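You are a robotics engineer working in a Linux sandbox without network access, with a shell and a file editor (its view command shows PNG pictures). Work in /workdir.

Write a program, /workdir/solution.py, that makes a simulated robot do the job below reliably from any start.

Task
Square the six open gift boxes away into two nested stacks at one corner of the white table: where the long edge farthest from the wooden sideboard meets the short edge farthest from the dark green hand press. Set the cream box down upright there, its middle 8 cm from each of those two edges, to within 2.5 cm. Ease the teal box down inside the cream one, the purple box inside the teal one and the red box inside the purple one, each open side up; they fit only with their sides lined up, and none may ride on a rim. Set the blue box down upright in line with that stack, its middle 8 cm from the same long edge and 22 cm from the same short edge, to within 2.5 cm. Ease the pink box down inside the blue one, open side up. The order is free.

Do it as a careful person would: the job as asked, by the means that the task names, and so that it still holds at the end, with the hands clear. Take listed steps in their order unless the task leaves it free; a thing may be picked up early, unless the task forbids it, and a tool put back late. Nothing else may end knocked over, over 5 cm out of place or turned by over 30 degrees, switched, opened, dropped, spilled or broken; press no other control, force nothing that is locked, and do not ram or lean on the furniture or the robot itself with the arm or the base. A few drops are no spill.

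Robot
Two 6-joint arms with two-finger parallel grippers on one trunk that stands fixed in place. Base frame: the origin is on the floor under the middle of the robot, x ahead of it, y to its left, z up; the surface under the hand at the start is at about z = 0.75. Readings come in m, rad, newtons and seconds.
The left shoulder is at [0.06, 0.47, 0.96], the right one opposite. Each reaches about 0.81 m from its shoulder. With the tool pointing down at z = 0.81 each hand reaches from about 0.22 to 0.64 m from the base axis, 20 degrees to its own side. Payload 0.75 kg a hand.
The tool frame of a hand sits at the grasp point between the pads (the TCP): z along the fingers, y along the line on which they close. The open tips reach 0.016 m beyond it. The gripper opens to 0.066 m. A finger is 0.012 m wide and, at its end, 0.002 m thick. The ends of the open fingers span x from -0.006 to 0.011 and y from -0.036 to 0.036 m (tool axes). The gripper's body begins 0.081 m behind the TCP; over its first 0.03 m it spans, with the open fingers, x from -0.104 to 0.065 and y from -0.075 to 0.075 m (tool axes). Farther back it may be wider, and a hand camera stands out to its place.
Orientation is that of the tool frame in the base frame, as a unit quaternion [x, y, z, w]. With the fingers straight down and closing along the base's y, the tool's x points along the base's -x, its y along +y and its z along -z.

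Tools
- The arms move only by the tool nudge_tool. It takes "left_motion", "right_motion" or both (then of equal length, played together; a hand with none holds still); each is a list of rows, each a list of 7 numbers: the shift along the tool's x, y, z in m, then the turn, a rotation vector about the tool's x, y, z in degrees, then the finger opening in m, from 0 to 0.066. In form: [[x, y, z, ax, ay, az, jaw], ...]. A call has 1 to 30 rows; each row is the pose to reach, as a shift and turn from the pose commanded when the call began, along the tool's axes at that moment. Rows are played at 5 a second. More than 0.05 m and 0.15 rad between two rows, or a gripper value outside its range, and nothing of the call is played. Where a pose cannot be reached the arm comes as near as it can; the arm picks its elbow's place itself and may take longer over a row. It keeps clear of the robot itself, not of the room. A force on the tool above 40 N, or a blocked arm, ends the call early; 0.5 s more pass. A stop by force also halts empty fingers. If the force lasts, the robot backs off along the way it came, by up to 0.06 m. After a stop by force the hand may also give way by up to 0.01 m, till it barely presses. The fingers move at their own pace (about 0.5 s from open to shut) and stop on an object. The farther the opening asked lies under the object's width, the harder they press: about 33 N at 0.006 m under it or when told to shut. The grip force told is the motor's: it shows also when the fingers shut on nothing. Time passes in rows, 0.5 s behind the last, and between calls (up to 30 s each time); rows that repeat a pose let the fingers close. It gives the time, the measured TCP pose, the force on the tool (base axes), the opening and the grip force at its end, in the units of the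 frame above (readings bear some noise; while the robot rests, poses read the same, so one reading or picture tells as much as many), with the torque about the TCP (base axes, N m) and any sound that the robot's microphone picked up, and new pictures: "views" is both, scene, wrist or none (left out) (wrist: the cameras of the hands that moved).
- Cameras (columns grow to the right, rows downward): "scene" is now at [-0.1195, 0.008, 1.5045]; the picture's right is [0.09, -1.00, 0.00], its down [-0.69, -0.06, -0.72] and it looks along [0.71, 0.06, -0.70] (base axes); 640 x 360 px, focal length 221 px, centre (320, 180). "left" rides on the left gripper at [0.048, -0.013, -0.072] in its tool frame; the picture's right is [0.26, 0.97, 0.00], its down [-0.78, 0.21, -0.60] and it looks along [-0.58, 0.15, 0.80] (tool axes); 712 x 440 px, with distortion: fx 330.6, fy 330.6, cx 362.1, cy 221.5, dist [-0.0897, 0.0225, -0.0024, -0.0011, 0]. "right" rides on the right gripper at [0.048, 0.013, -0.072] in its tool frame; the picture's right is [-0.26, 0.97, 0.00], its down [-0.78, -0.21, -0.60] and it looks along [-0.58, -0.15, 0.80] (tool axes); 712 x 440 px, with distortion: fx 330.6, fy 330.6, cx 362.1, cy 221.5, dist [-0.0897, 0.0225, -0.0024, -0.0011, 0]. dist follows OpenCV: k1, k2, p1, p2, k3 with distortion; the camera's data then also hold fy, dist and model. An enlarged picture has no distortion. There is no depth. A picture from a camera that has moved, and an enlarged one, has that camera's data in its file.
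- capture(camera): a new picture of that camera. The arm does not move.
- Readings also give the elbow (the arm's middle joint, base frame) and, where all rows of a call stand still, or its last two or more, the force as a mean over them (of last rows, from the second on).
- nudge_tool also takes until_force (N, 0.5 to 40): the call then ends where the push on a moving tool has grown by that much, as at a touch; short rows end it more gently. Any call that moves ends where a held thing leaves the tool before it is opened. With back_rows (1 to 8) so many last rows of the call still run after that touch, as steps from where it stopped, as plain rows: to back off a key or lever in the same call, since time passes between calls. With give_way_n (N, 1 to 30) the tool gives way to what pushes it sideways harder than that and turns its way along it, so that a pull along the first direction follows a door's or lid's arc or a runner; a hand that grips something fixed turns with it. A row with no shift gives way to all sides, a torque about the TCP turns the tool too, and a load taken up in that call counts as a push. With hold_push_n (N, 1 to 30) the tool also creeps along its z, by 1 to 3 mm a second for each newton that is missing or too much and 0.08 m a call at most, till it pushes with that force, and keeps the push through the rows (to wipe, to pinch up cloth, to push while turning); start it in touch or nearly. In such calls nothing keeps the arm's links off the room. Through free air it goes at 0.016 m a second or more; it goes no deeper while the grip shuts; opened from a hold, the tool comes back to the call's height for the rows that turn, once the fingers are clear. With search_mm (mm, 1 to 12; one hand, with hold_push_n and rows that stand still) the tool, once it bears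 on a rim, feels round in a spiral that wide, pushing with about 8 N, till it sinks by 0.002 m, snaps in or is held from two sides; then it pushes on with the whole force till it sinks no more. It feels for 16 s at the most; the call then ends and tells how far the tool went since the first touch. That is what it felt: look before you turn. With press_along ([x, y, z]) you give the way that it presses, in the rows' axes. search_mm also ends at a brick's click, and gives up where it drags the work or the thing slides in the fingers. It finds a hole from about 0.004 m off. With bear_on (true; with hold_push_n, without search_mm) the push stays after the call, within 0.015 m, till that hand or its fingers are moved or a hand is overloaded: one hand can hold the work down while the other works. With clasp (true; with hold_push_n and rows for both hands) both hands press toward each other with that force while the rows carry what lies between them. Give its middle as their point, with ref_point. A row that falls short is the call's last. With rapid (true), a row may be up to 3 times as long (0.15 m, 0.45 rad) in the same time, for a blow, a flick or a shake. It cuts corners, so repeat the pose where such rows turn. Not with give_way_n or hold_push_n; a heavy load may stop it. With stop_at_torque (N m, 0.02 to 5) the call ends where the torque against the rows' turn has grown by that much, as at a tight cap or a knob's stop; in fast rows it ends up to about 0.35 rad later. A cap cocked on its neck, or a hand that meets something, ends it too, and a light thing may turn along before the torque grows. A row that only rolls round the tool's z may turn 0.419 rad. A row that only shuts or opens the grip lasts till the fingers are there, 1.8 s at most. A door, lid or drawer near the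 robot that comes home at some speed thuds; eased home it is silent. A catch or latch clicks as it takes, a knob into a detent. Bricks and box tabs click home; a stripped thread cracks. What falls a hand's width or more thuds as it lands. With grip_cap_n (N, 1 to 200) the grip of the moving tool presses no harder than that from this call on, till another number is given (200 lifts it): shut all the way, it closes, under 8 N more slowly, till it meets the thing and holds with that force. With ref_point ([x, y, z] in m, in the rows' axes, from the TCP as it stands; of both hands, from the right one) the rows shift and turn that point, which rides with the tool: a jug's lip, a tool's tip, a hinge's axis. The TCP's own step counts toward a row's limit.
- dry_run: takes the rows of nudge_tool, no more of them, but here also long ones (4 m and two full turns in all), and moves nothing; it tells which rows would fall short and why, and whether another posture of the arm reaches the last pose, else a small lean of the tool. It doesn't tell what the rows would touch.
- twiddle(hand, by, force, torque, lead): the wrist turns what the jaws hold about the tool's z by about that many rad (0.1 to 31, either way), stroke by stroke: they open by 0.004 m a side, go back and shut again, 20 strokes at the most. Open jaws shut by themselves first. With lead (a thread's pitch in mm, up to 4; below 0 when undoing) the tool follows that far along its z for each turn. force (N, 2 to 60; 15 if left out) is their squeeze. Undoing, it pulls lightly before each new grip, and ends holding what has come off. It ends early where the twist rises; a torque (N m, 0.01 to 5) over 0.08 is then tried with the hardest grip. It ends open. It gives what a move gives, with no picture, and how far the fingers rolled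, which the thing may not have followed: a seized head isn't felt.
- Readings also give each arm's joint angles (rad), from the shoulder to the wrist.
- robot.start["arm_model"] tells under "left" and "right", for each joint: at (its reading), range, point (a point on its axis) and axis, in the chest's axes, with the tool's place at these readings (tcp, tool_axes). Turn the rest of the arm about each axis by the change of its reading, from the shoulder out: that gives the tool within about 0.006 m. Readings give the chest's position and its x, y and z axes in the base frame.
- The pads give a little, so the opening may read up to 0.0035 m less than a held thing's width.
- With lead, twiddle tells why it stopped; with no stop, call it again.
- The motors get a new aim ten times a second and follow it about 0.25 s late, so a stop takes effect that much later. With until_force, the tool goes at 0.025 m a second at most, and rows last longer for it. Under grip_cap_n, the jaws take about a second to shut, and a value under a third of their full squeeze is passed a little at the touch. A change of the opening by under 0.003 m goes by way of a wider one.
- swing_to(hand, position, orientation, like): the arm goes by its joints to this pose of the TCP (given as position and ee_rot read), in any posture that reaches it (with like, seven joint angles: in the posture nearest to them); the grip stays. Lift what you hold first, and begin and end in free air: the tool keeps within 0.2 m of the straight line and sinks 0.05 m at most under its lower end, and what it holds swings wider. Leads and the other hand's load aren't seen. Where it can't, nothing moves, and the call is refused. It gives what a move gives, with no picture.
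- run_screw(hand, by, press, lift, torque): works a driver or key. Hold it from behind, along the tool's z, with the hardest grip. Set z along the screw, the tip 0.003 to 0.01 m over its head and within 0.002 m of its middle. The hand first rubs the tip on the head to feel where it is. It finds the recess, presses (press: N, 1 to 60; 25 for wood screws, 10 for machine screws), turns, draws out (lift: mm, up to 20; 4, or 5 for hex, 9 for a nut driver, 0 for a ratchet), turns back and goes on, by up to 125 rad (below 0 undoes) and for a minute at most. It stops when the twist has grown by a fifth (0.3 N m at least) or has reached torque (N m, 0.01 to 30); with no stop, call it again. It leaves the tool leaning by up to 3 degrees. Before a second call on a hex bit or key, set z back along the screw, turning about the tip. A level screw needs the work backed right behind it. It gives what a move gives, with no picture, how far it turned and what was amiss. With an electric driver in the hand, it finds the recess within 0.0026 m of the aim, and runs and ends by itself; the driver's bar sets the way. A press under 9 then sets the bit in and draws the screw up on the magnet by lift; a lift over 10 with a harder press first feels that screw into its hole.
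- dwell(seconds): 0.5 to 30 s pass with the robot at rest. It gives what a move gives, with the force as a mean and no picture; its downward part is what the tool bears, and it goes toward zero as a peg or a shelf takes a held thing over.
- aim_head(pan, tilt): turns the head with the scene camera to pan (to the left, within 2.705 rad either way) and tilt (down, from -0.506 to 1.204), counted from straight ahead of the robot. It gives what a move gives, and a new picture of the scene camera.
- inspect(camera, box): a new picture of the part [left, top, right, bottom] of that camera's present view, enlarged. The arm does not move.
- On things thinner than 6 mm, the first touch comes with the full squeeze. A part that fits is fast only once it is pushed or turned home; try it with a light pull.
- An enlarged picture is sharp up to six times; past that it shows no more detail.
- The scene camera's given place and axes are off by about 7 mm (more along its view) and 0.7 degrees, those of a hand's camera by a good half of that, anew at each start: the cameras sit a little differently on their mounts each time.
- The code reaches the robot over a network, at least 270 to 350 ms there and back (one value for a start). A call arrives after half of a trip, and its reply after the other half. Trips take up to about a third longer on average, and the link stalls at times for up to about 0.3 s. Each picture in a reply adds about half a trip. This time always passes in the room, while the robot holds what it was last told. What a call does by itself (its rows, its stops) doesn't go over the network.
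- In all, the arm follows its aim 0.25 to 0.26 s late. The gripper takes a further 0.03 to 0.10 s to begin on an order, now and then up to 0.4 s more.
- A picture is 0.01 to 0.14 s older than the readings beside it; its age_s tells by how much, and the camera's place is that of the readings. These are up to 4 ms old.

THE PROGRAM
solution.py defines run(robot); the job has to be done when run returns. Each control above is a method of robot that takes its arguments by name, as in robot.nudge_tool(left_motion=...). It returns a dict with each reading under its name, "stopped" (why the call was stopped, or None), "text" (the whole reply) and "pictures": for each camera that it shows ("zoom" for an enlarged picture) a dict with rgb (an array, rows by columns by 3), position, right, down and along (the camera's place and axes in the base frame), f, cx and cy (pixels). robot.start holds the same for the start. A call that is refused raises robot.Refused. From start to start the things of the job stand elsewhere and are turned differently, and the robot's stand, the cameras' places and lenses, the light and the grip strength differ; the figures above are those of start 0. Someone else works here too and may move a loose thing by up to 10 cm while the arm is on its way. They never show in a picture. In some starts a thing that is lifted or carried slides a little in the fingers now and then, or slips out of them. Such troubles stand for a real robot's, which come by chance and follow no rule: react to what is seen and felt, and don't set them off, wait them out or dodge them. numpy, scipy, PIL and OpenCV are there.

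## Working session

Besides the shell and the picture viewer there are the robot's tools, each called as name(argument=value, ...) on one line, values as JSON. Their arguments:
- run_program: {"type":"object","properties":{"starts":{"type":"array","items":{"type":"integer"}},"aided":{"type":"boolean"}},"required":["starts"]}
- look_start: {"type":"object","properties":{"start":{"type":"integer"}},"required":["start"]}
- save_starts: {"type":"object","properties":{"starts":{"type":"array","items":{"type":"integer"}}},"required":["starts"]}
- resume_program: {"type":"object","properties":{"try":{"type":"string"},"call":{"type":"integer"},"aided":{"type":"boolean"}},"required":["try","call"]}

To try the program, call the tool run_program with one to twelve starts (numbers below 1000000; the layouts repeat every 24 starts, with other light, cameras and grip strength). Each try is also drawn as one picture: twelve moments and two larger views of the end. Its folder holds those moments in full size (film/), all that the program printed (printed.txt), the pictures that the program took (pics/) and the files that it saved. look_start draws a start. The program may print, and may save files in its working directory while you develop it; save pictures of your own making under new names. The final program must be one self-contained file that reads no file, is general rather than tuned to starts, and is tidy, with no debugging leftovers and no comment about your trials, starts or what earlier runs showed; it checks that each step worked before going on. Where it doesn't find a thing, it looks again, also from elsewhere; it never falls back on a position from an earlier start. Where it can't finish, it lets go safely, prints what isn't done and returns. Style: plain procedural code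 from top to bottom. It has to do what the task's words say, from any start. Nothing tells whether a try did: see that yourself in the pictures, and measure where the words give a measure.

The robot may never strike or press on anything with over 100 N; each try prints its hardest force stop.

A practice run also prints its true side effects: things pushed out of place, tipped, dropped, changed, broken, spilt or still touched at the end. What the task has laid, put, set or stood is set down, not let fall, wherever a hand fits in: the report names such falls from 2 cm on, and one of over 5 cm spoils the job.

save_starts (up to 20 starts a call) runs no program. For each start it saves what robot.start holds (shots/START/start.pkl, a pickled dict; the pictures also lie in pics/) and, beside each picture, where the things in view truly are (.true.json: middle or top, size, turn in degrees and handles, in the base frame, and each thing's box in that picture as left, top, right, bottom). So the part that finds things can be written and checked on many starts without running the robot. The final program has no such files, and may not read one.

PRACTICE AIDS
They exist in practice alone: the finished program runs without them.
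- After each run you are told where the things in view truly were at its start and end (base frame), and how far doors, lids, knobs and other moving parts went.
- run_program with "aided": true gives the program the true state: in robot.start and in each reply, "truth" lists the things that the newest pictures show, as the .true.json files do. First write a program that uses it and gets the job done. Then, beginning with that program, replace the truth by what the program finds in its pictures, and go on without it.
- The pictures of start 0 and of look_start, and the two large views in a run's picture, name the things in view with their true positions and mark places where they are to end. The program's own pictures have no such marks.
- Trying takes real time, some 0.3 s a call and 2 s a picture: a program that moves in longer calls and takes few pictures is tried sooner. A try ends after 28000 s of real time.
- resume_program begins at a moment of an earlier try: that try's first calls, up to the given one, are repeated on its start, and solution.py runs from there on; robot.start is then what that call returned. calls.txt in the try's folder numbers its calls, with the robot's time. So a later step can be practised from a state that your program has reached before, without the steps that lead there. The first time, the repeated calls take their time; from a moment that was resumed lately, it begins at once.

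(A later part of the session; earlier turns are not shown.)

run_program(starts=[0,8,11,12,13,14,15,16], aided=true)

```text
start 0: the program ran to its end; ended at 777 s after 342 calls; force stops 0; side effects: none; picture: runs/019_start0/film.png
truly, at the start (base frame, m): large gift box middle [0.428, 0.02, 0.771], turned 0.0 degrees; table front strip top [0.46, -0.75, 0.75], turned -90.0 degrees; wide gift box middle [0.55, 0.15, 0.773], turned -90.0 degrees; spare box top [0.428, 0.02, 0.754], turned 0.0 degrees; tall gift box middle [0.577, 0.027, 0.778], turned -68.0 degrees; stock box top [0.55, 0.15, 0.754], turned -90.0 degrees; small gift box middle [0.405, -0.147, 0.768], turned 137.0 degrees; stock box top [0.577, 0.027, 0.754], turned -68.0 degrees; medium gift box middle [0.686, 0.177, 0.773], turned 98.0 degrees; small gift box middle [0.538, -0.112, 0.768], turned -9.0 degrees; resin pendant middle [0.663, -0.126, 0.752], turned -110.0 degrees; resin pendant middle [0.663, -0.196, 0.752], turned -60.0 degrees; resin pendant middle [0.673, -0.161, 0.752], turned -85.0 degrees
truly, at the end (base frame, m): large gift box middle [0.413, 0.149, 0.771], turned 0.0 degrees; table front strip top [0.46, -0.75, 0.75], turned -90.0 degrees; wide gift box middle [0.414, 0.15, 0.777], turned -90.0 degrees; spare box top [0.413, 0.149, 0.754], turned 0.0 degrees; tall gift box middle [0.414, 0.149, 0.786], turned -89.0 degrees; stock box top [0.414, 0.15, 0.758], turned -90.0 degrees; small gift box middle [0.414, 0.149, 0.78], turned 91.0 degrees; stock box top [0.414, 0.149, 0.762], turned -89.0 degrees; medium gift box middle [0.413, 0.007, 0.773], turned 90.0 degrees; small gift box middle [0.412, 0.008, 0.772], turned -1.0 degrees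; stock box top [0.413, 0.007, 0.754], turned 90.0 degrees; stray pony bead middle [0.635, -0.35, 0.752], turned -90.0 degrees
truly, parts that move: uv lamp start key slides from 0 (shut) to 2 (open) mm: -0 at the start, -0 to -0 on the way, -0 at the end; uv lamp tray slides from 0 (shut) to 95 (open) mm: 0 at the start, 0 to 0 on the way, 0 at the end; cleaner start key slides from 0 (shut) to 2 (open) mm: -0 at the start, -0 to -0 on the way, -0 at the end
['Setback: the purple box is not where it was', 'Setback: forced', 'Setback: forced'] setbacks 3 calls 343 pics 233 cpu 125

start 8: the program ran to its end; ended at 655 s after 303 calls; force stops 0; side effects: none; picture: runs/019_start8/film.png
truly, at the start (base frame, m): large gift box middle [0.295, 0.019, 0.771], turned 55.0 degrees; table front strip top [0.36, -0.75, 0.75], turned -90.0 degrees; wide gift box middle [0.484, 0.166, 0.773], turned -138.0 degrees; spare box top [0.295, 0.019, 0.754], turned 55.0 degrees; tall gift box middle [0.471, 0.013, 0.778], turned 8.0 degrees; stock box top [0.484, 0.166, 0.754], turned -138.0 degrees; small gift box middle [0.274, -0.164, 0.768], turned -50.0 degrees; stock box top [0.471, 0.013, 0.754], turned 8.0 degrees; medium gift box middle [0.684, 0.158, 0.773], turned -157.0 degrees; small gift box middle [0.461, -0.111, 0.768], turned 173.0 degrees; stock box top [0.684, 0.158, 0.754], turned -157.0 degrees; resin pendant middle [0.563, -0.126, 0.752], turned -110.0 degrees; resin pendant middle [0.563, -0.195, 0.752], turned -60.0 degrees; resin pendant middle [0.573, -0.161, 0.752], turned -85.0 degrees; uv lamp start key middle [0.68, -0.03, 0.829], slid to -0.0 (shut 0.0, open 0.002)
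truly, at the end (base frame, m): large gift box middle [0.315, 0.152, 0.771], turned 91.0 degrees; table front strip top [0.36, -0.75, 0.75], turned -90.0 degrees; wide gift box middle [0.316, 0.15, 0.777], turned -179.0 degrees; spare box top [0.315, 0.152, 0.754], turned 91.0 degrees; tall gift box middle [0.314, 0.15, 0.786], turned 1.0 degrees; stock box top [0.316, 0.15, 0.758], turned -179.0 degrees; small gift box middle [0.314, 0.15, 0.78], turned -89.0 degrees; stock box top [0.314, 0.15, 0.762], turned 1.0 degrees; medium gift box middle [0.311, 0.009, 0.773], turned -180.0 degrees; small gift box middle [0.311, 0.008, 0.772], turned -180.0 degrees; stock box top [0.311, 0.009, 0.754], turned -180.0 degrees; stray pony bead middle [0.535, -0.35, 0.752], turned -90.0 degrees; metal bangle middle [0.575, -0.29, 0.753], turned -90.0 degrees; resin pendant middle [0.563, -0.195, 0.752], turned -60.0 degrees; ring dish middle [0.585, -0.425, 0.762], turned -90.0 degrees; resin pendant middle [0.573, -0.161, 0.752], turned -85.0 degrees
truly, parts that move: uv lamp start key slides from 0 (shut) to 2 (open) mm: -0 at the start, -0 to -0 on the way, -0 at the end; uv lamp tray slides from 0 (shut) to 95 (open) mm: 0 at the start, 0 to 0 on the way, 0 at the end
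['Setback: forced', 'Setback: forced'] setbacks 2 calls 304 pics 209 cpu 103

start 11: the program ran to its end; ended at 465 s after 219 calls; force stops 0; side effects: none; picture: runs/019_start11/film.png
truly, at the start (base frame, m): large gift box middle [0.336, 0.176, 0.771], turned -74.0 degrees; table front strip top [0.41, -0.65, 0.75], turned -90.0 degrees; wide gift box middle [0.526, 0.26, 0.773], turned 106.0 degrees; spare box top [0.336, 0.176, 0.754], turned -74.0 degrees; tall gift box middle [0.498, 0.131, 0.778], turned 5.0 degrees; stock box top [0.526, 0.26, 0.754], turned 106.0 degrees; small gift box middle [0.35, -0.046, 0.768], turned -123.0 degrees; stock box top [0.498, 0.131, 0.754], turned 5.0 degrees; medium gift box middle [0.699, 0.282, 0.773], turned 37.0 degrees; small gift box middle [0.487, -0.025, 0.768], turned -105.0 degrees; stock box top [0.699, 0.282, 0.754], turned 37.0 degrees; uv lamp start key middle [0.73, 0.07, 0.829], slid to -0.0 (shut 0.0, open 0.002); uv lamp tray middle [0.738, 0.11, 0.768], slid to 0.0 (shut 0.0, open 0.095); uv resin lamp middle [0.76, 0.11, 0.79], turned -90.0 degrees; resin pendant middle [0.613, -0.026, 0.752], turned -110.0 degrees; resin pendant middle [0.613, -0.095, 0.752], turned -60.0 degrees
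truly, at the end (base frame, m): large gift box middle [0.358, 0.25, 0.771], turned -90.0 degrees; table front strip top [0.41, -0.65, 0.75], turned -90.0 degrees; wide gift box middle [0.36, 0.251, 0.777], turned 90.0 degrees; spare box top [0.358, 0.25, 0.754], turned -90.0 degrees; tall gift box middle [0.361, 0.252, 0.786], turned 0.0 degrees; stock box top [0.36, 0.251, 0.758], turned 90.0 degrees; small gift box middle [0.362, 0.251, 0.78], turned -90.0 degrees; stock box top [0.361, 0.252, 0.762], turned 0.0 degrees; medium gift box middle [0.351, 0.109, 0.773], turned 0.0 degrees; small gift box middle [0.351, 0.108, 0.772], turned -90.0 degrees; stock box top [0.351, 0.109, 0.754], turned 0.0 degrees; stray pony bead middle [0.585, -0.25, 0.752], turned -90.0 degrees; finger ring middle [0.633, -0.31, 0.76], turned -90.0 degrees; white triangle scoop middle [0.6, -0.477, 0.77], turned 116.0 degrees; finger ring middle [0.634, -0.341, 0.76], turned -50.0 degrees; ring dish middle [0.635, -0.325, 0.762], turned -90.0 degrees
truly, parts that move: uv lamp start key slides from 0 (shut) to 2 (open) mm: -0 at the start, -0 to -0 on the way, -0 at the end; uv lamp tray slides from 0 (shut) to 95 (open) mm: 0 at the start, 0 to 0 on the way, 0 at the end
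['Setback: forced', 'Setback: forced'] setbacks 2 calls 220 pics 149 cpu 73

start 12: the program ran to its end; ended at 710 s after 312 calls; force stops 0; side effects: none; picture: runs/019_start12/film.png
truly, at the start (base frame, m): large gift box middle [0.272, 0.035, 0.771], turned 93.0 degrees; table front strip top [0.36, -0.7, 0.75], turned -90.0 degrees; wide gift box middle [0.453, 0.232, 0.773], turned -95.0 degrees; spare box top [0.272, 0.035, 0.754], turned 93.0 degrees; tall gift box middle [0.482, 0.077, 0.778], turned -132.0 degrees; stock box top [0.453, 0.232, 0.754], turned -95.0 degrees; small gift box middle [0.285, -0.195, 0.768], turned -143.0 degrees; stock box top [0.482, 0.077, 0.754], turned -132.0 degrees; medium gift box middle [0.605, 0.221, 0.773], turned -16.0 degrees; small gift box middle [0.46, -0.102, 0.768], turned 137.0 degrees; stock box top [0.605, 0.221, 0.754], turned -16.0 degrees; resin pendant middle [0.563, -0.076, 0.752], turned -110.0 degrees; resin pendant middle [0.563, -0.145, 0.752], turned -60.0 degrees; resin pendant middle [0.573, -0.111, 0.752], turned -85.0 degrees; metal bangle middle [0.575, -0.24, 0.753], turned -90.0 degrees; uv lamp start key middle [0.68, 0.02, 0.829], slid to -0.0 (shut 0.0, open 0.002)
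truly, at the end (base frame, m): large gift box middle [0.312, 0.201, 0.771], turned 91.0 degrees; table front strip top [0.36, -0.7, 0.75], turned -90.0 degrees; wide gift box middle [0.314, 0.202, 0.777], turned -89.0 degrees; spare box top [0.312, 0.201, 0.754], turned 91.0 degrees; tall gift box middle [0.312, 0.201, 0.786], turned -89.0 degrees; stock box top [0.314, 0.202, 0.758], turned -89.0 degrees; small gift box middle [0.312, 0.201, 0.78], turned -179.0 degrees; stock box top [0.312, 0.201, 0.762], turned -89.0 degrees; medium gift box middle [0.31, 0.058, 0.773], turned 0.0 degrees; small gift box middle [0.31, 0.058, 0.772], turned -180.0 degrees; stock box top [0.31, 0.058, 0.754], turned 0.0 degrees; stray pony bead middle [0.535, -0.3, 0.752], turned -90.0 degrees; metal bangle middle [0.575, -0.24, 0.753], turned -90.0 degrees; finger ring middle [0.583, -0.36, 0.76], turned -90.0 degrees; ring dish middle [0.585, -0.375, 0.762], turned -90.0 degrees; resin pendant middle [0.563, -0.145, 0.752], turned -60.0 degrees
truly, parts that move: uv lamp start key slides from 0 (shut) to 2 (open) mm: -0 at the start, -0 to -0 on the way, -0 at the end; uv lamp tray slides from 0 (shut) to 95 (open) mm: 0 at the start, 0 to 0 on the way, 0 at the end
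['Setback: forced', 'Setback: forced', 'Setback: forced', 'Setback: the red box is not where it was'] setbacks 4 calls 313 pics 205 cpu 112

start 13: the program ran to its end; ended at 606 s after 287 calls; force stops 0; side effects: none; picture: runs/019_start13/film.png
truly, at the start (base frame, m): large gift box middle [0.354, -0.093, 0.771], turned -8.0 degrees; table front strip top [0.41, -0.75, 0.75], turned -90.0 degrees; wide gift box middle [0.492, 0.126, 0.773], turned -91.0 degrees; spare box top [0.354, -0.093, 0.754], turned -8.0 degrees; tall gift box middle [0.525, -0.007, 0.778], turned 1.0 degrees; stock box top [0.492, 0.126, 0.754], turned -91.0 degrees; small gift box middle [0.374, -0.233, 0.768], turned 63.0 degrees; medium gift box middle [0.616, 0.12, 0.773], turned -163.0 degrees; small gift box middle [0.509, -0.165, 0.768], turned 47.0 degrees; stock box top [0.616, 0.12, 0.754], turned -163.0 degrees; resin pendant middle [0.613, -0.126, 0.752], turned -110.0 degrees; resin pendant middle [0.613, -0.195, 0.752], turned -60.0 degrees; resin pendant middle [0.623, -0.161, 0.752], turned -85.0 degrees; metal bangle middle [0.625, -0.29, 0.753], turned -90.0 degrees; uv lamp start key middle [0.73, -0.03, 0.829], slid to -0.0 (shut 0.0, open 0.002)
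truly, at the end (base frame, m): large gift box middle [0.357, 0.148, 0.771], turned 0.0 degrees; table front strip top [0.41, -0.75, 0.75], turned -90.0 degrees; wide gift box middle [0.359, 0.147, 0.777], turned -90.0 degrees; spare box top [0.357, 0.148, 0.754], turned 0.0 degrees; tall gift box middle [0.358, 0.146, 0.786], turned 0.0 degrees; stock box top [0.359, 0.147, 0.758], turned -90.0 degrees; small gift box middle [0.358, 0.146, 0.78], turned 1.0 degrees; stock box top [0.358, 0.146, 0.762], turned 0.0 degrees; medium gift box middle [0.358, 0.008, 0.773], turned 180.0 degrees; small gift box middle [0.358, 0.01, 0.772], turned 90.0 degrees; stock box top [0.358, 0.008, 0.754], turned 180.0 degrees; stray pony bead middle [0.585, -0.35, 0.752], turned -90.0 degrees; metal bangle middle [0.625, -0.29, 0.753], turned -90.0 degrees; resin pendant middle [0.613, -0.195, 0.752], turned -60.0 degrees; resin pendant middle [0.623, -0.161, 0.752], turned -85.0 degrees; ring dish middle [0.635, -0.425, 0.762], turned -90.0 degrees
truly, parts that move: uv lamp start key slides from 0 (shut) to 2 (open) mm: -0 at the start, -0 to -0 on the way, -0 at the end; uv lamp tray slides from 0 (shut) to 95 (open) mm: 0 at the start, 0 to 0 on the way, 0 at the end
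['Setback: the red box is not where it was', 'Setback: forced', 'Setback: forced'] setbacks 3 calls 288 pics 193 cpu 89

start 14: the program ran to its end; ended at 673 s after 311 calls; force stops 0; side effects: none; picture: runs/019_start14/film.png
truly, at the start (base frame, m): large gift box middle [0.318, -0.017, 0.771], turned -154.0 degrees; table front strip top [0.36, -0.7, 0.75], turned -90.0 degrees; wide gift box middle [0.461, 0.182, 0.773], turned -92.0 degrees; spare box top [0.318, -0.017, 0.754], turned -154.0 degrees; tall gift box middle [0.46, 0.06, 0.778], turned -90.0 degrees; stock box top [0.461, 0.182, 0.754], turned -92.0 degrees; small gift box middle [0.374, -0.195, 0.768], turned -33.0 degrees; stock box top [0.46, 0.06, 0.754], turned -90.0 degrees; medium gift box middle [0.601, 0.233, 0.773], turned -108.0 degrees; small gift box middle [0.461, -0.065, 0.768], turned 45.0 degrees; stock box top [0.601, 0.233, 0.754], turned -108.0 degrees; resin pendant middle [0.563, -0.145, 0.752], turned -60.0 degrees; resin pendant middle [0.563, -0.076, 0.752], turned -110.0 degrees; resin pendant middle [0.573, -0.111, 0.752], turned -85.0 degrees; metal bangle middle [0.575, -0.24, 0.753], turned -90.0 degrees; uv lamp start key middle [0.68, 0.02, 0.829], slid to -0.0 (shut 0.0, open 0.002)
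truly, at the end (base frame, m): large gift box middle [0.309, 0.196, 0.771], turned 179.0 degrees; table front strip top [0.36, -0.7, 0.75], turned -90.0 degrees; wide gift box middle [0.31, 0.198, 0.777], turned -91.0 degrees; spare box top [0.309, 0.196, 0.754], turned 179.0 degrees; tall gift box middle [0.309, 0.199, 0.786], turned -90.0 degrees; stock box top [0.31, 0.198, 0.758], turned -91.0 degrees; small gift box middle [0.308, 0.198, 0.78], turned -1.0 degrees; stock box top [0.309, 0.199, 0.762], turned -90.0 degrees; medium gift box middle [0.311, 0.058, 0.773], turned -90.0 degrees; small gift box middle [0.311, 0.058, 0.772], turned 89.0 degrees; stock box top [0.311, 0.058, 0.754], turned -90.0 degrees; stray pony bead middle [0.535, -0.3, 0.752], turned -90.0 degrees; metal bangle middle [0.575, -0.24, 0.753], turned -90.0 degrees; finger ring middle [0.583, -0.36, 0.76], turned -90.0 degrees; ring dish middle [0.585, -0.375, 0.762], turned -90.0 degrees; resin pendant middle [0.563, -0.145, 0.752], turned -60.0 degrees
truly, parts that move: uv lamp start key slides from 0 (shut) to 2 (open) mm: -0 at the start, -0 to -0 on the way, -0 at the end; uv lamp tray slides from 0 (shut) to 95 (open) mm: 0 at the start, 0 to 0 on the way, 0 at the end
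['Setback: forced', 'Setback: the red box is not where it was', 'Setback: forced'] setbacks 3 calls 312 pics 211 cpu 114

start 15: the program ran to its end; ended at 520 s after 245 calls; force stops 0; side effects: medium gift box was let fall 2 cm into its place; picture: runs/019_start15/film.png
truly, at the start (base frame, m): large gift box middle [0.334, 0.087, 0.771], turned -180.0 degrees; table front strip top [0.41, -0.7, 0.75], turned -90.0 degrees; wide gift box middle [0.488, 0.226, 0.773], turned 81.0 degrees; spare box top [0.334, 0.087, 0.754], turned -180.0 degrees; tall gift box middle [0.497, 0.064, 0.778], turned -86.0 degrees; stock box top [0.488, 0.226, 0.754], turned 81.0 degrees; small gift box middle [0.32, -0.091, 0.768], turned 126.0 degrees; medium gift box middle [0.628, 0.14, 0.773], turned 91.0 degrees; small gift box middle [0.475, -0.052, 0.768], turned -111.0 degrees; stock box top [0.628, 0.14, 0.754], turned 91.0 degrees
truly, at the end (base frame, m): large gift box middle [0.358, 0.202, 0.771], turned -179.0 degrees; table front strip top [0.41, -0.7, 0.75], turned -90.0 degrees; wide gift box middle [0.36, 0.2, 0.777], turned 91.0 degrees; spare box top [0.358, 0.202, 0.754], turned -179.0 degrees; tall gift box middle [0.361, 0.198, 0.786], turned -89.0 degrees; stock box top [0.36, 0.2, 0.758], turned 91.0 degrees; small gift box middle [0.361, 0.197, 0.78], turned 91.0 degrees; stock box top [0.361, 0.198, 0.762], turned -89.0 degrees; medium gift box middle [0.363, 0.06, 0.773], turned 91.0 degrees; small gift box middle [0.364, 0.061, 0.772], turned -90.0 degrees; stock box top [0.363, 0.06, 0.754], turned 91.0 degrees; stray pony bead middle [0.585, -0.3, 0.752], turned -90.0 degrees; metal bangle middle [0.625,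 -0.24, 0.753], turned -90.0 degrees; finger ring middle [0.633, -0.36, 0.76], turned -90.0 degrees; ring dish middle [0.635, -0.375, 0.762], turned -90.0 degrees; resin pendant middle [0.613, -0.145, 0.752], turned -60.0 degrees
truly, parts that move: uv lamp start key slides from 0 (shut) to 2 (open) mm: -0 at the start, -0 to -0 on the way, -0 at the end; uv lamp tray slides from 0 (shut) to 95 (open) mm: 0 at the start, 0 to 0 on the way, 0 at the end
['Setback: forced', 'Setback: forced', 'Setback: forced'] setbacks 3 calls 246 pics 165 cpu 89

start 16: the program ran to its end; ended at 617 s after 281 calls; force stops 0; side effects: none; picture: runs/019_start16/film.png
truly, at the start (base frame, m): large gift box middle [0.31, 0.02, 0.771], turned -90.0 degrees; table front strip top [0.36, -0.7, 0.75], turned -90.0 degrees; wide gift box middle [0.441, 0.23, 0.773], turned 178.0 degrees; spare box top [0.31, 0.02, 0.754], turned -90.0 degrees; tall gift box middle [0.425, 0.086, 0.778], turned -90.0 degrees; stock box top [0.441, 0.23, 0.754], turned 178.0 degrees; small gift box middle [0.275, -0.173, 0.768], turned -77.0 degrees; stock box top [0.425, 0.086, 0.754], turned -90.0 degrees; medium gift box middle [0.568, 0.13, 0.773], turned -156.0 degrees; small gift box middle [0.44, -0.105, 0.768], turned -143.0 degrees; stock box top [0.568, 0.13, 0.754], turned -156.0 degrees; resin pendant middle [0.563, -0.076, 0.752], turned -110.0 degrees; resin pendant middle [0.563, -0.145, 0.752], turned -60.0 degrees; resin pendant middle [0.573, -0.111, 0.752], turned -85.0 degrees; metal bangle middle [0.575, -0.24, 0.753], turned -90.0 degrees
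truly, at the end (base frame, m): large gift box middle [0.312, 0.198, 0.771], turned -90.0 degrees; table front strip top [0.36, -0.7, 0.75], turned -90.0 degrees; wide gift box middle [0.313, 0.197, 0.777], turned -180.0 degrees; spare box top [0.312, 0.198, 0.754], turned -90.0 degrees; tall gift box middle [0.313, 0.197, 0.786], turned -90.0 degrees; stock box top [0.313, 0.197, 0.758], turned -180.0 degrees; small gift box middle [0.313, 0.198, 0.78], turned -89.0 degrees; stock box top [0.313, 0.197, 0.762], turned -90.0 degrees; medium gift box middle [0.311, 0.057, 0.773], turned -180.0 degrees; small gift box middle [0.31, 0.057, 0.772], turned -180.0 degrees; stock box top [0.311, 0.057, 0.754], turned -180.0 degrees; stray pony bead middle [0.535, -0.3, 0.752], turned -90.0 degrees; finger ring middle [0.583, -0.36, 0.76], turned -90.0 degrees; metal bangle middle [0.575, -0.24, 0.753], turned -90.0 degrees; ring dish middle [0.585, -0.375, 0.762], turned -90.0 degrees; resin pendant middle [0.563, -0.145, 0.752], turned -60.0 degrees
truly, parts that move: uv lamp tray slides from 0 (shut) to 95 (open) mm: 0 at the start, 0 to 0 on the way, 0 at the end; uv lamp start key slides from 0 (shut) to 2 (open) mm: -0 at the start, -0 to -0 on the way, -0 at the end
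['Setback: forced', 'Setback: the left arm was stopped: stopped in row 10 (left hand): the held thing left the tool; the commanded pose is now the measured one', 'Setback: forced'] setbacks 3 calls 282 pics 192 cpu 94
```

```bash
cd /workdir; ls; cat build.sh; wc -l src/*; ./build.sh final; wc -l solution.py
```

```text
bench.py
bench2.py
build.sh
dev.py
exp
exp_spread.py
hook.py
mont.py
pics
replay.py
runs
shots
smoke.py
snap.py
solution.py
src
src_v1
src_v2
start0
t1.py
t10.py
t11.py
t12.py
t13.py
t14.py
t15.py
t16.py
t17.py
t18.py
t19.py
t2.py
t20.py
t21.py
t22.py
t23.py
t3.py
t4.py
t5.py
t6.py
t7.py
t8.py
t9.py
tab.py
trace.py
v
#!/bin/bash
cd /workdir
cat src/*.py > solution.py
if [ "$1" != final ]; then cat trace.py >> solution.py; fi
if [ "$1" == hook ]; then cat hook.py >> solution.py; fi
python3 -c "import ast;ast.parse(open('/workdir/solution.py').read())" && wc -l solution.py
  102 src/a_head.py
  261 src/b_vision.py
  212 src/c_find.py
  157 src/d_arm.py
  160 src/e_plan.py
  235 src/f_look.py
  163 src/g_carry.py
   70 src/h_run.py
 1360 total
1360 solution.py
1360 solution.py
```

```bash
cd /workdir; ./build.sh final; sed -n 1,480p solution.py
```

```text
1360 solution.py
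"""Square six open gift boxes away into two nested stacks at a corner of the table.

A box is wider than the gripper, so it is carried by a pinch on one wall or, if it has to sink
below its host's rim, by fingers spread inside it. Boxes are found by fitting their known shape
to pictures. The hand's own camera guides each grip; the head camera and the camera of the idle
hand together guide each box into its place. The whole table is looked over again after every move.
Poses are 4 x 4 matrices; a box's pose is that of the middle of its underside.
"""
import cv2
import numpy as np
from scipy.optimize import least_squares
from scipy.spatial.transform import Rotation

TABLE_Z = 0.75
# Half width, height (m) and hue (degrees) of each box.
BOXES = {
    "cream": (0.0550, 0.042, 58), "teal": (0.0500, 0.047, 187), "purple": (0.0450, 0.057, 260),
    "red": (0.0400, 0.037, 1), "blue": (0.0450, 0.047, 225), "pink": (0.0400, 0.037, 338),
}
WALL, FLOOR, ROUNDING = 0.0025, 0.0038, 0.001
UP = np.array([0.0, 0.0, 1.0])
SIDES = np.array([[1.0, 0, 0], [0, 1.0, 0], [-1.0, 0, 0], [0, -1.0, 0]])
# What goes inside what, and where the two outer boxes go: from the long edge and from the short edge.
HOSTS = {"teal": "cream", "purple": "teal", "red": "purple", "pink": "blue"}
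PLACES = {"cream": (0.08, 0.08), "blue": (0.08, 0.22)}

# The robot: the sense of each arm's joints, its links, and the gripper in the tool frame.
SENSE = {"left": -1.0, "right": 1.0}
OTHER = {"left": "right", "right": "left"}
UPPER_ARM, CRANK, FOREARM, HAND = 0.30585, 0.196, 0.3, 0.1997
WIDE_OPEN = 0.066
TIP_MIDDLE, TIP_CORNER = np.array([0.0025, 0, 0.016]), np.array([0.0085, 0, 0.016])


class Setback(Exception):
    """A step did not go as planned; the scene has to be looked at afresh."""


# ---------------------------------------------------------------- geometry

def turn(axis, angle):
    """Rotation matrix about the x (0), y (1) or z (2) axis."""
    i, j = (axis + 1) % 3, (axis + 2) % 3
    rot = np.zeros(np.shape(angle) + (3, 3)) + np.eye(3)
    rot[..., i, i] = rot[..., j, j] = np.cos(angle)
    rot[..., j, i], rot[..., i, j] = np.sin(angle), -np.sin(angle)
    return rot


def pose(position=(0, 0, 0), rotation=np.eye(3)):
    matrix = np.eye(4)
    matrix[:3, :3], matrix[:3, 3] = rotation, position
    return matrix


def upright(x, y, yaw, z=TABLE_Z):
    return pose((x, y, z), turn(2, yaw))


def apply(matrix, points):
    return points @ matrix[:3, :3].T + matrix[:3, 3]


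def difference(a, b):
    """Shift and rotation vector that lead from pose a to pose b."""
    return np.r_[b[:3, 3] - a[:3, 3], Rotation.from_matrix(b[:3, :3] @ a[:3, :3].T).as_rotvec()]


def displaced(matrix, step):
    return pose(matrix[:3, 3] + step[:3], Rotation.from_rotvec(step[3:]).as_matrix() @ matrix[:3, :3])


def raised(matrix, height):
    return pose(matrix[:3, 3] + height * UP, matrix[:3, :3])


def yaw_of(matrix):
    return np.arctan2(matrix[1, 0] - matrix[0, 1], matrix[0, 0] + matrix[1, 1])


def tilt_of(matrix):
    return np.arccos(np.clip(matrix[2, 2], -1, 1))


def square_angle(angle):
    """An angle between two squares, brought within 45 degrees."""
    return (angle + np.pi / 4) % (np.pi / 2) - np.pi / 4


def unit(vectors):
    return vectors / np.linalg.norm(vectors, axis=-1, keepdims=True)


def corners_of(name, at):
    """The four lower corners of a box, then the four upper ones."""
    lower = BOXES[name][0] * (SIDES + np.roll(SIDES, 1, 0))
    return apply(at, np.vstack([lower, lower + BOXES[name][1] * UP]))


def levelled(at, z):
    return upright(*at[:2, 3], yaw_of(at), z)


# ---------------------------------------------------------------- pictures

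def camera_of(picture):
    """The pose that the robot reports for a picture's camera."""
    axes = np.column_stack([picture[k] for k in ("right", "down", "along")])
    return pose(picture["position"], Rotation.from_matrix(axes).as_matrix())


def make_view(picture, camera):
    """A white-balanced picture, with a mask that leaves out the black robot."""
    rgb = np.asarray(picture["rgb"], np.float32)
    pixels = rgb[::4, ::4].reshape(-1, 3)
    grey = pixels.mean(1)
    neutral = (np.ptp(pixels, axis=1) < 0.3 * grey) & (pixels.max(1) < 252) & (grey > 70)
    white = np.full(3, 200.0)
    if neutral.sum() > 50:
        white = np.median(pixels[neutral & (grey >= np.median(grey[neutral]))], axis=0)
    image = (rgb / white).astype(np.float32)
    smooth = cv2.blur(image, (3, 3))
    dark = (smooth.max(2) < 0.34) & (np.ptp(smooth, axis=2) < 0.065)
    dark = cv2.morphologyEx(dark.astype(np.uint8), cv2.MORPH_OPEN, np.ones((7, 7), np.uint8))
    return {
        "camera": camera, "image": image, "f": picture["f"], "maps": {},
        "centre": np.array([picture["cx"], picture["cy"]]) - 0.5,
        "dist": np.asarray(picture.get("dist", np.zeros(5))),
        "free": 1 - cv2.erode(dark, np.ones((5, 5), np.uint8)).astype(np.float32),
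    }


def project(view, points):
    """Pixels (column, row) at which a view shows these points."""
    local = (points - view["camera"][:3, 3]) @ view["camera"][:3, :3]
    depth = np.maximum(local[..., 2], 1e-3)
    x, y = np.clip(local[..., 0] / depth, -3, 3), np.clip(local[..., 1] / depth, -3, 3)
    k1, k2, p1, p2 = view["dist"][:4]
    r2 = x * x + y * y
    radial = 1 + k1 * r2 + k2 * r2 * r2
    bent = [x * radial + 2 * p1 * x * y + p2 * (r2 + 2 * x * x),
            y * radial + 2 * p2 * x * y + p1 * (r2 + 2 * y * y)]
    return view["centre"] + view["f"] * np.stack(bent, -1)


def sample(image, pixels, border=cv2.BORDER_CONSTANT):
    """Values of an image at a two-dimensional array of pixels."""
    return cv2.remap(image, pixels.astype(np.float32), None, cv2.INTER_LINEAR, borderMode=border)


def tint(colours, name):
    """How strongly white-balanced colours show the hue of a box."""
    hue = np.radians(BOXES[name][2])
    a = colours @ np.float32([0.816, -0.408, -0.408])
    b = colours @ np.float32([0.0, 0.707, -0.707])
    along, across = a * np.cos(hue) + b * np.sin(hue), b * np.cos(hue) - a * np.sin(hue)
    if name == "cream":
        return np.clip(along - 0.7 * np.abs(across), -0.03, 0.14).astype(np.float32)
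    return np.maximum(along - 1.3 * np.abs(across), 0).astype(np.float32)


def edge_maps(view, name, blur):
    """Tint and brightness of a view, blurred, as two channels."""
    if (name, blur) not in view["maps"]:
        if name not in view["maps"]:
            view["maps"][name] = np.dstack([tint(view["image"], name), np.minimum(view["image"].mean(2), 1.5)])
        view["maps"][name, blur] = cv2.GaussianBlur(view["maps"][name], (0, 0), blur)
    return view["maps"][name, blur]


# ---------------------------------------------------------------- fitting boxes to pictures

# How far a box or a camera may move in a fit, and the reaches in pixels of a fit's rounds.
ON_TABLE = np.array([0.02, 0.02, 0, 0, 0, 0.2])
IN_HAND = np.array([0.02, 0.02, 0.02, 0.15, 0.15, 0.15])
BETWEEN_PADS = np.array([0.004, 0.001, 0.004, 0.015, 0.08, 0.004])
HAND_PLAY = np.array([0.012, 0.012, 0.012, 0.1, 0.1, 0.1])
SLIGHT = np.array([0.001, 0.001, 0.001, 0.003, 0.003, 0.003])
LOOSE = np.full(6, 0.012)
STILL = np.zeros(6)
COARSE, FINE = (6, 6, 4, 4, 2.5, 2.5, 1.5, 1.5), (2.5, 2.5, 1.5, 1.5)


def hidden_by(points, eye, name, at):
    """Which points lie behind a wall or the floor of this box, as seen from the eye."""
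    half, height, _ = BOXES[name]
    back = np.linalg.inv(at)
    start, ray = apply(back, points), apply(back, eye) - apply(back, points)
    hidden = np.zeros(len(points), bool)
    middle = half - WALL / 2
    for axis, level in ((0, middle), (0, -middle), (1, middle), (1, -middle), (2, FLOOR / 2)):
        t = (level - start[:, axis]) / np.where(np.abs(ray[:, axis]) < 1e-9, 1e-9, ray[:, axis])
        hit = start + t[:, None] * ray
        hidden |= ((t > 0) & (t < 1) & (np.abs(hit[:, :2]).max(1) < half + 0.001)
                   & (hit[:, 2] > -0.001) & (hit[:, 2] < height + 0.0015))
    return hidden


def outline(view, name, at, others):
    """Visible points where the box's coloured paper ends in this view.

    Returns the points, their pixels, the direction in the picture that leads off the paper,
    and whether each lies on the rim.
    """
    half, height, _ = BOXES[name]
    eye = view["camera"][:3, 3]
    local_eye = apply(np.linalg.inv(at), eye)
    facing = SIDES @ local_eye > half
    inset, spread = half - ROUNDING, np.linspace(-0.93, 0.93, 16)[:, None]
    edges = []
    for k, out in enumerate(SIDES):
        along = SIDES[(k + 1) % 4]
        line = inset * (out + spread * along)
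        rim = line + (height - ROUNDING) * UP
        if local_eye[2] > height:
            edges.append((rim, along, -out, True))
        if facing[k] != (local_eye[2] > height) or (facing[k] and name == "cream"):
            edges.append((rim, along, out if local_eye[2] > height else UP, True))
        if facing[k] != (local_eye[2] < 0):
            edges.append((line + ROUNDING * UP, along, out - UP, False))
        if facing[k] != facing[(k + 1) % 4]:
            corner = inset * (out + along) + height * np.linspace(0.1, 0.9, 7)[:, None] * UP
            edges.append((corner, UP, out + along, False))
    axis_points = np.vstack([edge[0] for edge in edges])
    tangent, away, on_rim = (np.repeat([edge[i] for edge in edges], [len(edge[0]) for edge in edges], 0)
                             for i in (1, 2, 3))
    normal = unit(np.cross(tangent, local_eye - axis_points))
    normal *= np.sign((normal * away).sum(1))[:, None]
    inward = on_rim & ((away[:, :2] * axis_points[:, :2]).sum(1) < 0)
    points = apply(at, axis_points + ROUNDING * np.where(inward, 0.6, 1.0)[:, None] * normal)
    pixels = project(view, points)
    run = unit(project(view, points + 1e-4 * tangent @ at[:3, :3].T) - pixels + 1e-12)
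    off = run[:, ::-1] * (1, -1)
    off *= np.sign((off * (project(view, points + 1e-4 * normal @ at[:3, :3].T) - pixels)).sum(1))[:, None]
    seen = (points - eye) @ view["camera"][:3, 2] > 0.02
    for other, other_at in others.items():
        if other != name:
            seen &= ~hidden_by(points, eye, other, other_at)
    return points[seen], pixels[seen], off[seen], on_rim[seen]


def edge_response(view, name, before, after, on_rim, blur):
    """Strength of the step off the box's paper between two arrays of pixels; about 1 for a clear edge."""
    maps = edge_maps(view, name, blur)
    drop = sample(maps, before, cv2.BORDER_REPLICATE) - sample(maps, after, cv2.BORDER_REPLICATE)
    if name == "cream":
        light = np.where(on_rim[:, None], drop[..., 1], 0.6 * np.abs(drop[..., 1]))
        strength = (drop[..., 0] + 0.3 * light) / 0.02
    else:
        strength = (drop[..., 0] - 0.25 * on_rim[:, None] * np.minimum(drop[..., 1], 0)) / 0.025
    return np.maximum(strength, 0) * (sample(view["free"], (before + after) / 2) > 0.99)


def measure_edges(view, name, at, others, reach):
    """For each visible outline point, the offset in pixels to the edge found near it."""
    points, pixels, off, on_rim = outline(view, name, at, others)
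    if len(points):
        usable = sample(view["free"], pixels[None])[0] > 0.99
        points, pixels, off, on_rim = points[usable], pixels[usable], off[usable], on_rim[usable]
    if not len(points):
        return points, off, np.zeros(0), np.zeros(0)
    blur = 0.7 if reach < 3 else 1.2 if reach < 8 else 2.0
    offsets = np.linspace(-2.5, 2.5, 31) * max(reach, 1.5)
    middle = pixels[:, None] + offsets[:, None] * off[:, None]
    half_step, run = (0.4 + 0.6 * blur) * off[:, None], (off[:, ::-1] * (1, -1))[:, None]
    response = np.mean([edge_response(view, name, middle + s * run - half_step, middle + s * run + half_step,
                                      on_rim, blur) for s in (-3, -1.5, 0, 1.5, 3)], axis=0)
    left, centre, right = response[:, :-2], response[:, 1:-1], response[:, 2:]
    merit = np.tanh(centre) * np.exp(-0.5 * (offsets[1:-1] / reach) ** 2) * (centre > left) * (centre >= right)
    best = np.arange(len(points)), merit.argmax(1)
    bend = np.minimum(left[best] - 2 * centre[best] + right[best], -1e-6)
    fine = np.clip(0.5 * (left[best] - right[best]) / bend, -0.5, 0.5)
    offset = offsets[1:-1][best[1]] + fine * (offsets[1] - offsets[0])
    weight = np.tanh(centre[best]) ** 2 * (merit[best] > 0) / (1 + (offset / (0.7 * reach)) ** 2) ** 2
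    return points, off, offset, weight


def refine(views, boxes, box_play, camera_play, reaches, fixed=()):
    """Move boxes and cameras, in place, until the outlines lie on the pictures' edges.

    box_play (by name) and camera_play (one for each view) hold six standard deviations, three
    for a shift and three for a turn. Boxes named in fixed are measured, but stay as they are.
    """
    names = list(box_play)
    play = np.maximum(np.concatenate([box_play[n] for n in names] + list(camera_play)), 1e-6)
    prior = [boxes[n] for n in names] + [view["camera"] for view in views]
    for reach in reaches:
        now = [boxes[n] for n in names] + [view["camera"] for view in views]
        normal = np.diag(play ** -2.0)
        pull = np.concatenate([difference(a, b) for a, b in zip(now, prior)]) / play ** 2
        for v, view in enumerate(views):
            eye, axes = view["camera"][:3, 3], view["camera"][:3, :3]
            for name in names + list(fixed):
                points, off, offset, weight = measure_edges(view, name, boxes[name], boxes, reach)
                local = (points - eye) @ axes
                slope = np.column_stack([off, -(off * local[:, :2]).sum(1) / local[:, 2]])
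                slope = view["f"] / local[:, 2:] * slope @ axes.T
                rows = np.zeros((len(points), len(play)))
                c = 6 * (len(names) + v)
                rows[:, c:c + 6] = -np.hstack([slope, np.cross(points - eye, slope)])
                if name in box_play:
                    b = 6 * names.index(name)
                    rows[:, b:b + 6] = np.hstack([slope, np.cross(points - boxes[name][:3, 3], slope)])
                weighted = rows.T * weight / max(reach, 1.0) ** 2
                normal += weighted @ rows
                pull += weighted @ offset
        steps = np.linalg.solve(normal, pull).reshape(-1, 6)
        for name, step in zip(names, steps):
            boxes[name] = displaced(boxes[name], step)
        for view, step in zip(views, steps[len(names):]):
            view["camera"] = displaced(view["camera"], step)


def agreement(view, name, boxes):
    """The share of the box's visible outline that lies on edges, and how many points are visible."""
    weight = measure_edges(view, name, boxes[name], boxes, 2.0)[3]
    return (float(np.mean(weight > 0.12)) if len(weight) else 0.0), len(weight)


def support(views, names, boxes):
    """The share of these boxes' visible outlines that lies on edges, for the two cameras that agree best."""
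    shares = {}
    for view in views:
        share, count = np.array([agreement(view, name, boxes) for name in names]).T
        if count.sum() >= 12:
            shares[view["source"]] = max(shares.get(view["source"], 0), share @ count / count.sum())
    return np.mean(sorted(shares.values())[-2:]) if shares else 0.0


def likely_shifts(view, names, boxes, span, stride=2):
    """Shifts of the picture, in pixels, that bring the outlines of these boxes near edges; the best first."""
    steps = np.arange(-(span // stride), span // stride + 1) * stride
    shifts = np.stack(np.meshgrid(steps, steps), -1)
    score = np.zeros(shifts.shape[:2])
    for name in names:
        _, pixels, off, on_rim = (part[::2] for part in outline(view, name, boxes[name], boxes))
        near = ((pixels > -span) & (pixels < np.add(view["free"].shape[::-1], span))).all(1)
        if near.any():
            middle, half_step = pixels[near, None] + shifts.reshape(-1, 2), 1.3 * off[near, None]
            response = np.tanh(edge_response(view, name, middle - half_step, middle + half_step, on_rim[near], 1.2))
            for row in response.astype(np.float32).reshape(-1, *score.shape):
                score += sum(cv2.dilate(row, np.ones((size, size), np.uint8)) for size in (3, 7))
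    score = cv2.GaussianBlur(score, (0, 0), 1.0) * (1 - 0.15 * (shifts ** 2).sum(2) / span ** 2)
    peaks = np.argwhere(score >= cv2.dilate(score, np.ones((9, 9), np.uint8)))
    return sorted(((score[i, j], shifts[i, j]) for i, j in peaks), key=lambda peak: -peak[0])[:3]


def place_camera(view, boxes, box_play, afresh):
    """Fit a hand camera's pose, in place, to the boxes that it shows; afresh after a long move of the hand."""
    given, trials, fits = view["camera"], [], []
    span, play, rolls = (90, HAND_PLAY, (0, -4, 4)) if afresh else (30, HAND_PLAY / 6, (0,))
    for roll in np.radians(rolls):
        camera = given @ pose(rotation=turn(2, roll))
        for score, shift in likely_shifts({**view, "camera": camera}, list(boxes), boxes, span):
            swing = Rotation.from_rotvec(np.r_[shift[1], -shift[0], 0] / view["f"]).as_matrix()
            trials.append((score, camera @ pose(rotation=swing)))
    for _, camera in [(0, given)] + sorted(trials, key=lambda trial: -trial[0])[:3 if afresh else 1]:
        view["camera"], seen = camera, dict(boxes)
        refine([view], seen, box_play, [play], (14, 14, 10, 10) + COARSE, [n for n in boxes if n not in box_play])
        matched = sum(np.prod(agreement(view, n, seen)) * (3 if n in box_play else 1) for n in boxes)
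        fits.append((matched * (1 if fits else 1.05), view["camera"], seen))
    _, view["camera"], seen = max(fits, key=lambda fit: fit[0])
    boxes.update(seen)

# ---------------------------------------------------------------- finding the boxes and the table's corner

CELL = 0.002
GRID = np.stack(np.meshgrid(np.arange(0.12, 0.92, CELL), np.arange(-0.48, 0.52, CELL), indexing="ij"), -1)


def from_above(view, image, z):
    """The level z as it would look from straight above, on the grid."""
    return sample(image, project(view, np.dstack([GRID, np.full(GRID.shape[:2], z)])), cv2.BORDER_REPLICATE)


def paper_like(colours, name):
    """How much white-balanced colours look like the paper of a box, from 0 to 1."""
    grey = colours.mean(-1)
    strength = tint(colours, name) / (grey + 0.05)
    if name == "cream":
        return (np.ptp(colours, axis=-1) < 0.4 * grey) * (0.6 * (strength > -0.01) + 0.4 * (strength > 0.02))
    red, green, blue = np.moveaxis(colours, -1, 0)
    if name == "red":
        return 1.0 * ((strength > 0.12) & (green < 0.4 * red) & (green - blue < 0.12 * (red - blue)))
    if name == "pink":
        return 1.0 * ((strength > 0.12) & (green >= 0.4 * red))
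    return 1.0 * (strength > 0.15)


def paper_share(view, name, at, others):
    """The share of the box's visible outer walls that shows its colour."""
    half, height, _ = BOXES[name]
    eye = view["camera"][:3, 3]
    facing = SIDES @ unit(apply(np.linalg.inv(at), eye))
    points = apply(at, np.array([half * (SIDES[k] + s * SIDES[(k + 1) % 4]) + z * height * UP
                                 for k in range(4) if facing[k] > min(0.2, 0.9 * facing.max())
                                 for s in (-0.8, -0.55, -0.3, 0.3, 0.55, 0.8) for z in (0.3, 0.55, 0.8)]))
    pixels = project(view, points)[None]
    seen = sample(view["free"], pixels)[0] > 0.99
    for other, other_at in others.items():
        if other != name:
            seen &= ~hidden_by(points, eye, other, other_at)
    return paper_like(sample(view["image"], pixels)[0][seen], name).sum() / max(seen.sum(), 6)


def rim_candidates(view, name):
    """Upright poses on the table whose rim runs along edges of the picture, each with a score."""
    half, height, _ = BOXES[name]
    top = from_above(view, cv2.GaussianBlur(view["image"], (0, 0), 0.6), TABLE_Z + height)
    gx, gy = cv2.Sobel(top, cv2.CV_32F, 0, 1) / 8, cv2.Sobel(top, cv2.CV_32F, 1, 0) / 8
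    power = cv2.blur((gx * gx + gy * gy).sum(2), (3, 3)) + 0.03 ** 2
    cos2 = cv2.blur((gx * gx - gy * gy).sum(2), (3, 3)) / power
    sin2 = cv2.blur((2 * gx * gy).sum(2), (3, 3)) / power
    size = int(1.5 * half / CELL)
    x, y = CELL * np.mgrid[-size:size + 1, -size:size + 1]
    yaws, scores = np.radians(np.arange(0, 90, 5)), []
    for yaw in yaws:
        u, v = np.abs(x * np.cos(yaw) + y * np.sin(yaw)), np.abs(y * np.cos(yaw) - x * np.sin(yaw))
        kernel = np.exp(-0.5 * ((np.maximum(u, v) - half + WALL / 2) / CELL) ** 2) * np.sign(u - v)
        scores.append(cv2.filter2D(cos2 * np.float32(np.cos(2 * yaw)) + sin2 * np.float32(np.sin(2 * yaw)), -1,
                                   (kernel / np.abs(kernel).sum()).astype(np.float32)))
    best, which = np.max(scores, 0), np.argmax(scores, 0)
    peaks = np.argwhere((best >= cv2.dilate(best, np.ones((7, 7), np.uint8))) & (best > 0.1))
    peaks = sorted(map(tuple, peaks), key=lambda peak: -best[peak])[:80]
    return [(best[peak], upright(*GRID[peak], yaws[which[peak]])) for peak in peaks]


def best_fit(views, name, others, guesses, play, reaches):
    """Fit a box from each of several guesses: the support of the best fit that shows its colour, and its pose."""
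    fits = [(0.0, None)]
    for guess in guesses:
        boxes = {**others, name: guess}
        refine(views, boxes, {name: play}, [STILL] * len(views), reaches)
        if max(paper_share(view, name, boxes[name], others) for view in views) > 0.5:
            fits.append((support(views, [name], boxes), boxes[name]))
    return max(fits, key=lambda fit: fit[0])


def around(at):
    return [displaced(at, np.r_[x, y, np.zeros(4)]) for x in (0, -0.007, 0.007) for y in (0, -0.007, 0.007)]


def find_upright(view, name, others):
    """The pose of a box that stands upright anywhere on the table, or None."""
    ranked = sorted(((score * paper_share(view, name, at, others), at) for score, at in rim_candidates(view, name)),
                    key=lambda candidate: -candidate[0])
    best_quality, best = 0.3, None
    for rank, (score, guess) in enumerate(ranked[:5]):
        if score > 0.03:
            share, at = best_fit([view], name, others, around(guess) if rank < 2 else [guess], ON_TABLE, COARSE[2:])
            if at is not None:
                count = agreement(view, name, {**others, name: at})[1]
                quality = share * min(count / 60, 1) * paper_share(view, name, at, others)
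                if quality > best_quality:
                    best_quality, best = quality, at
    return best


def colour_gain(view, name, others):
    """A map that is 1 on the box's colour, 0 where the robot or another box may hide it, and -1 elsewhere."""
    gain = -view["free"]
    for other, at in others.items():
        cv2.fillConvexPoly(gain, cv2.convexHull(project(view, corners_of(other, at)).astype(np.int32)), 0)
    gain[paper_like(cv2.blur(view["image"], (3, 3)), name) > 0.9] = 1
    return cv2.GaussianBlur(gain, (0, 0), 1.5)


def colour_cover(views, gains, name, middles, attitudes):
    """For many poses of a box's middle, how much of its colour the outer faces cover in all the views."""
    half, height, _ = BOXES[name]
    spread = np.linspace(-0.85, 0.85, 6)
    faces = [(half * (out + s * along) + z * height * UP, out, height / 18)
             for out, along in zip(SIDES, np.roll(SIDES, 1, 0)) for s in spread for z in (-0.36, 0, 0.36)]
    faces += [(np.array([half * s, half * t, z * height / 2]), z * UP, half / 18)
              for s in spread for t in spread for z in (-1, 1)]
    points, normals, areas = (np.array(part) for part in zip(*faces))
    opening, rotations = normals[:, 2] > 0, np.swapaxes(attitudes.as_matrix(), 1, 2)
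    points, normals = points @ rotations + middles[:, None], normals @ rotations
    # Poses that sink into the table or have their opening downward are held to be unlikely.
    cover = -2 * np.maximum(TABLE_Z - points[..., 2].min(1), 0) + 0.05 * np.minimum(rotations[:, 2, 2], 0)
```

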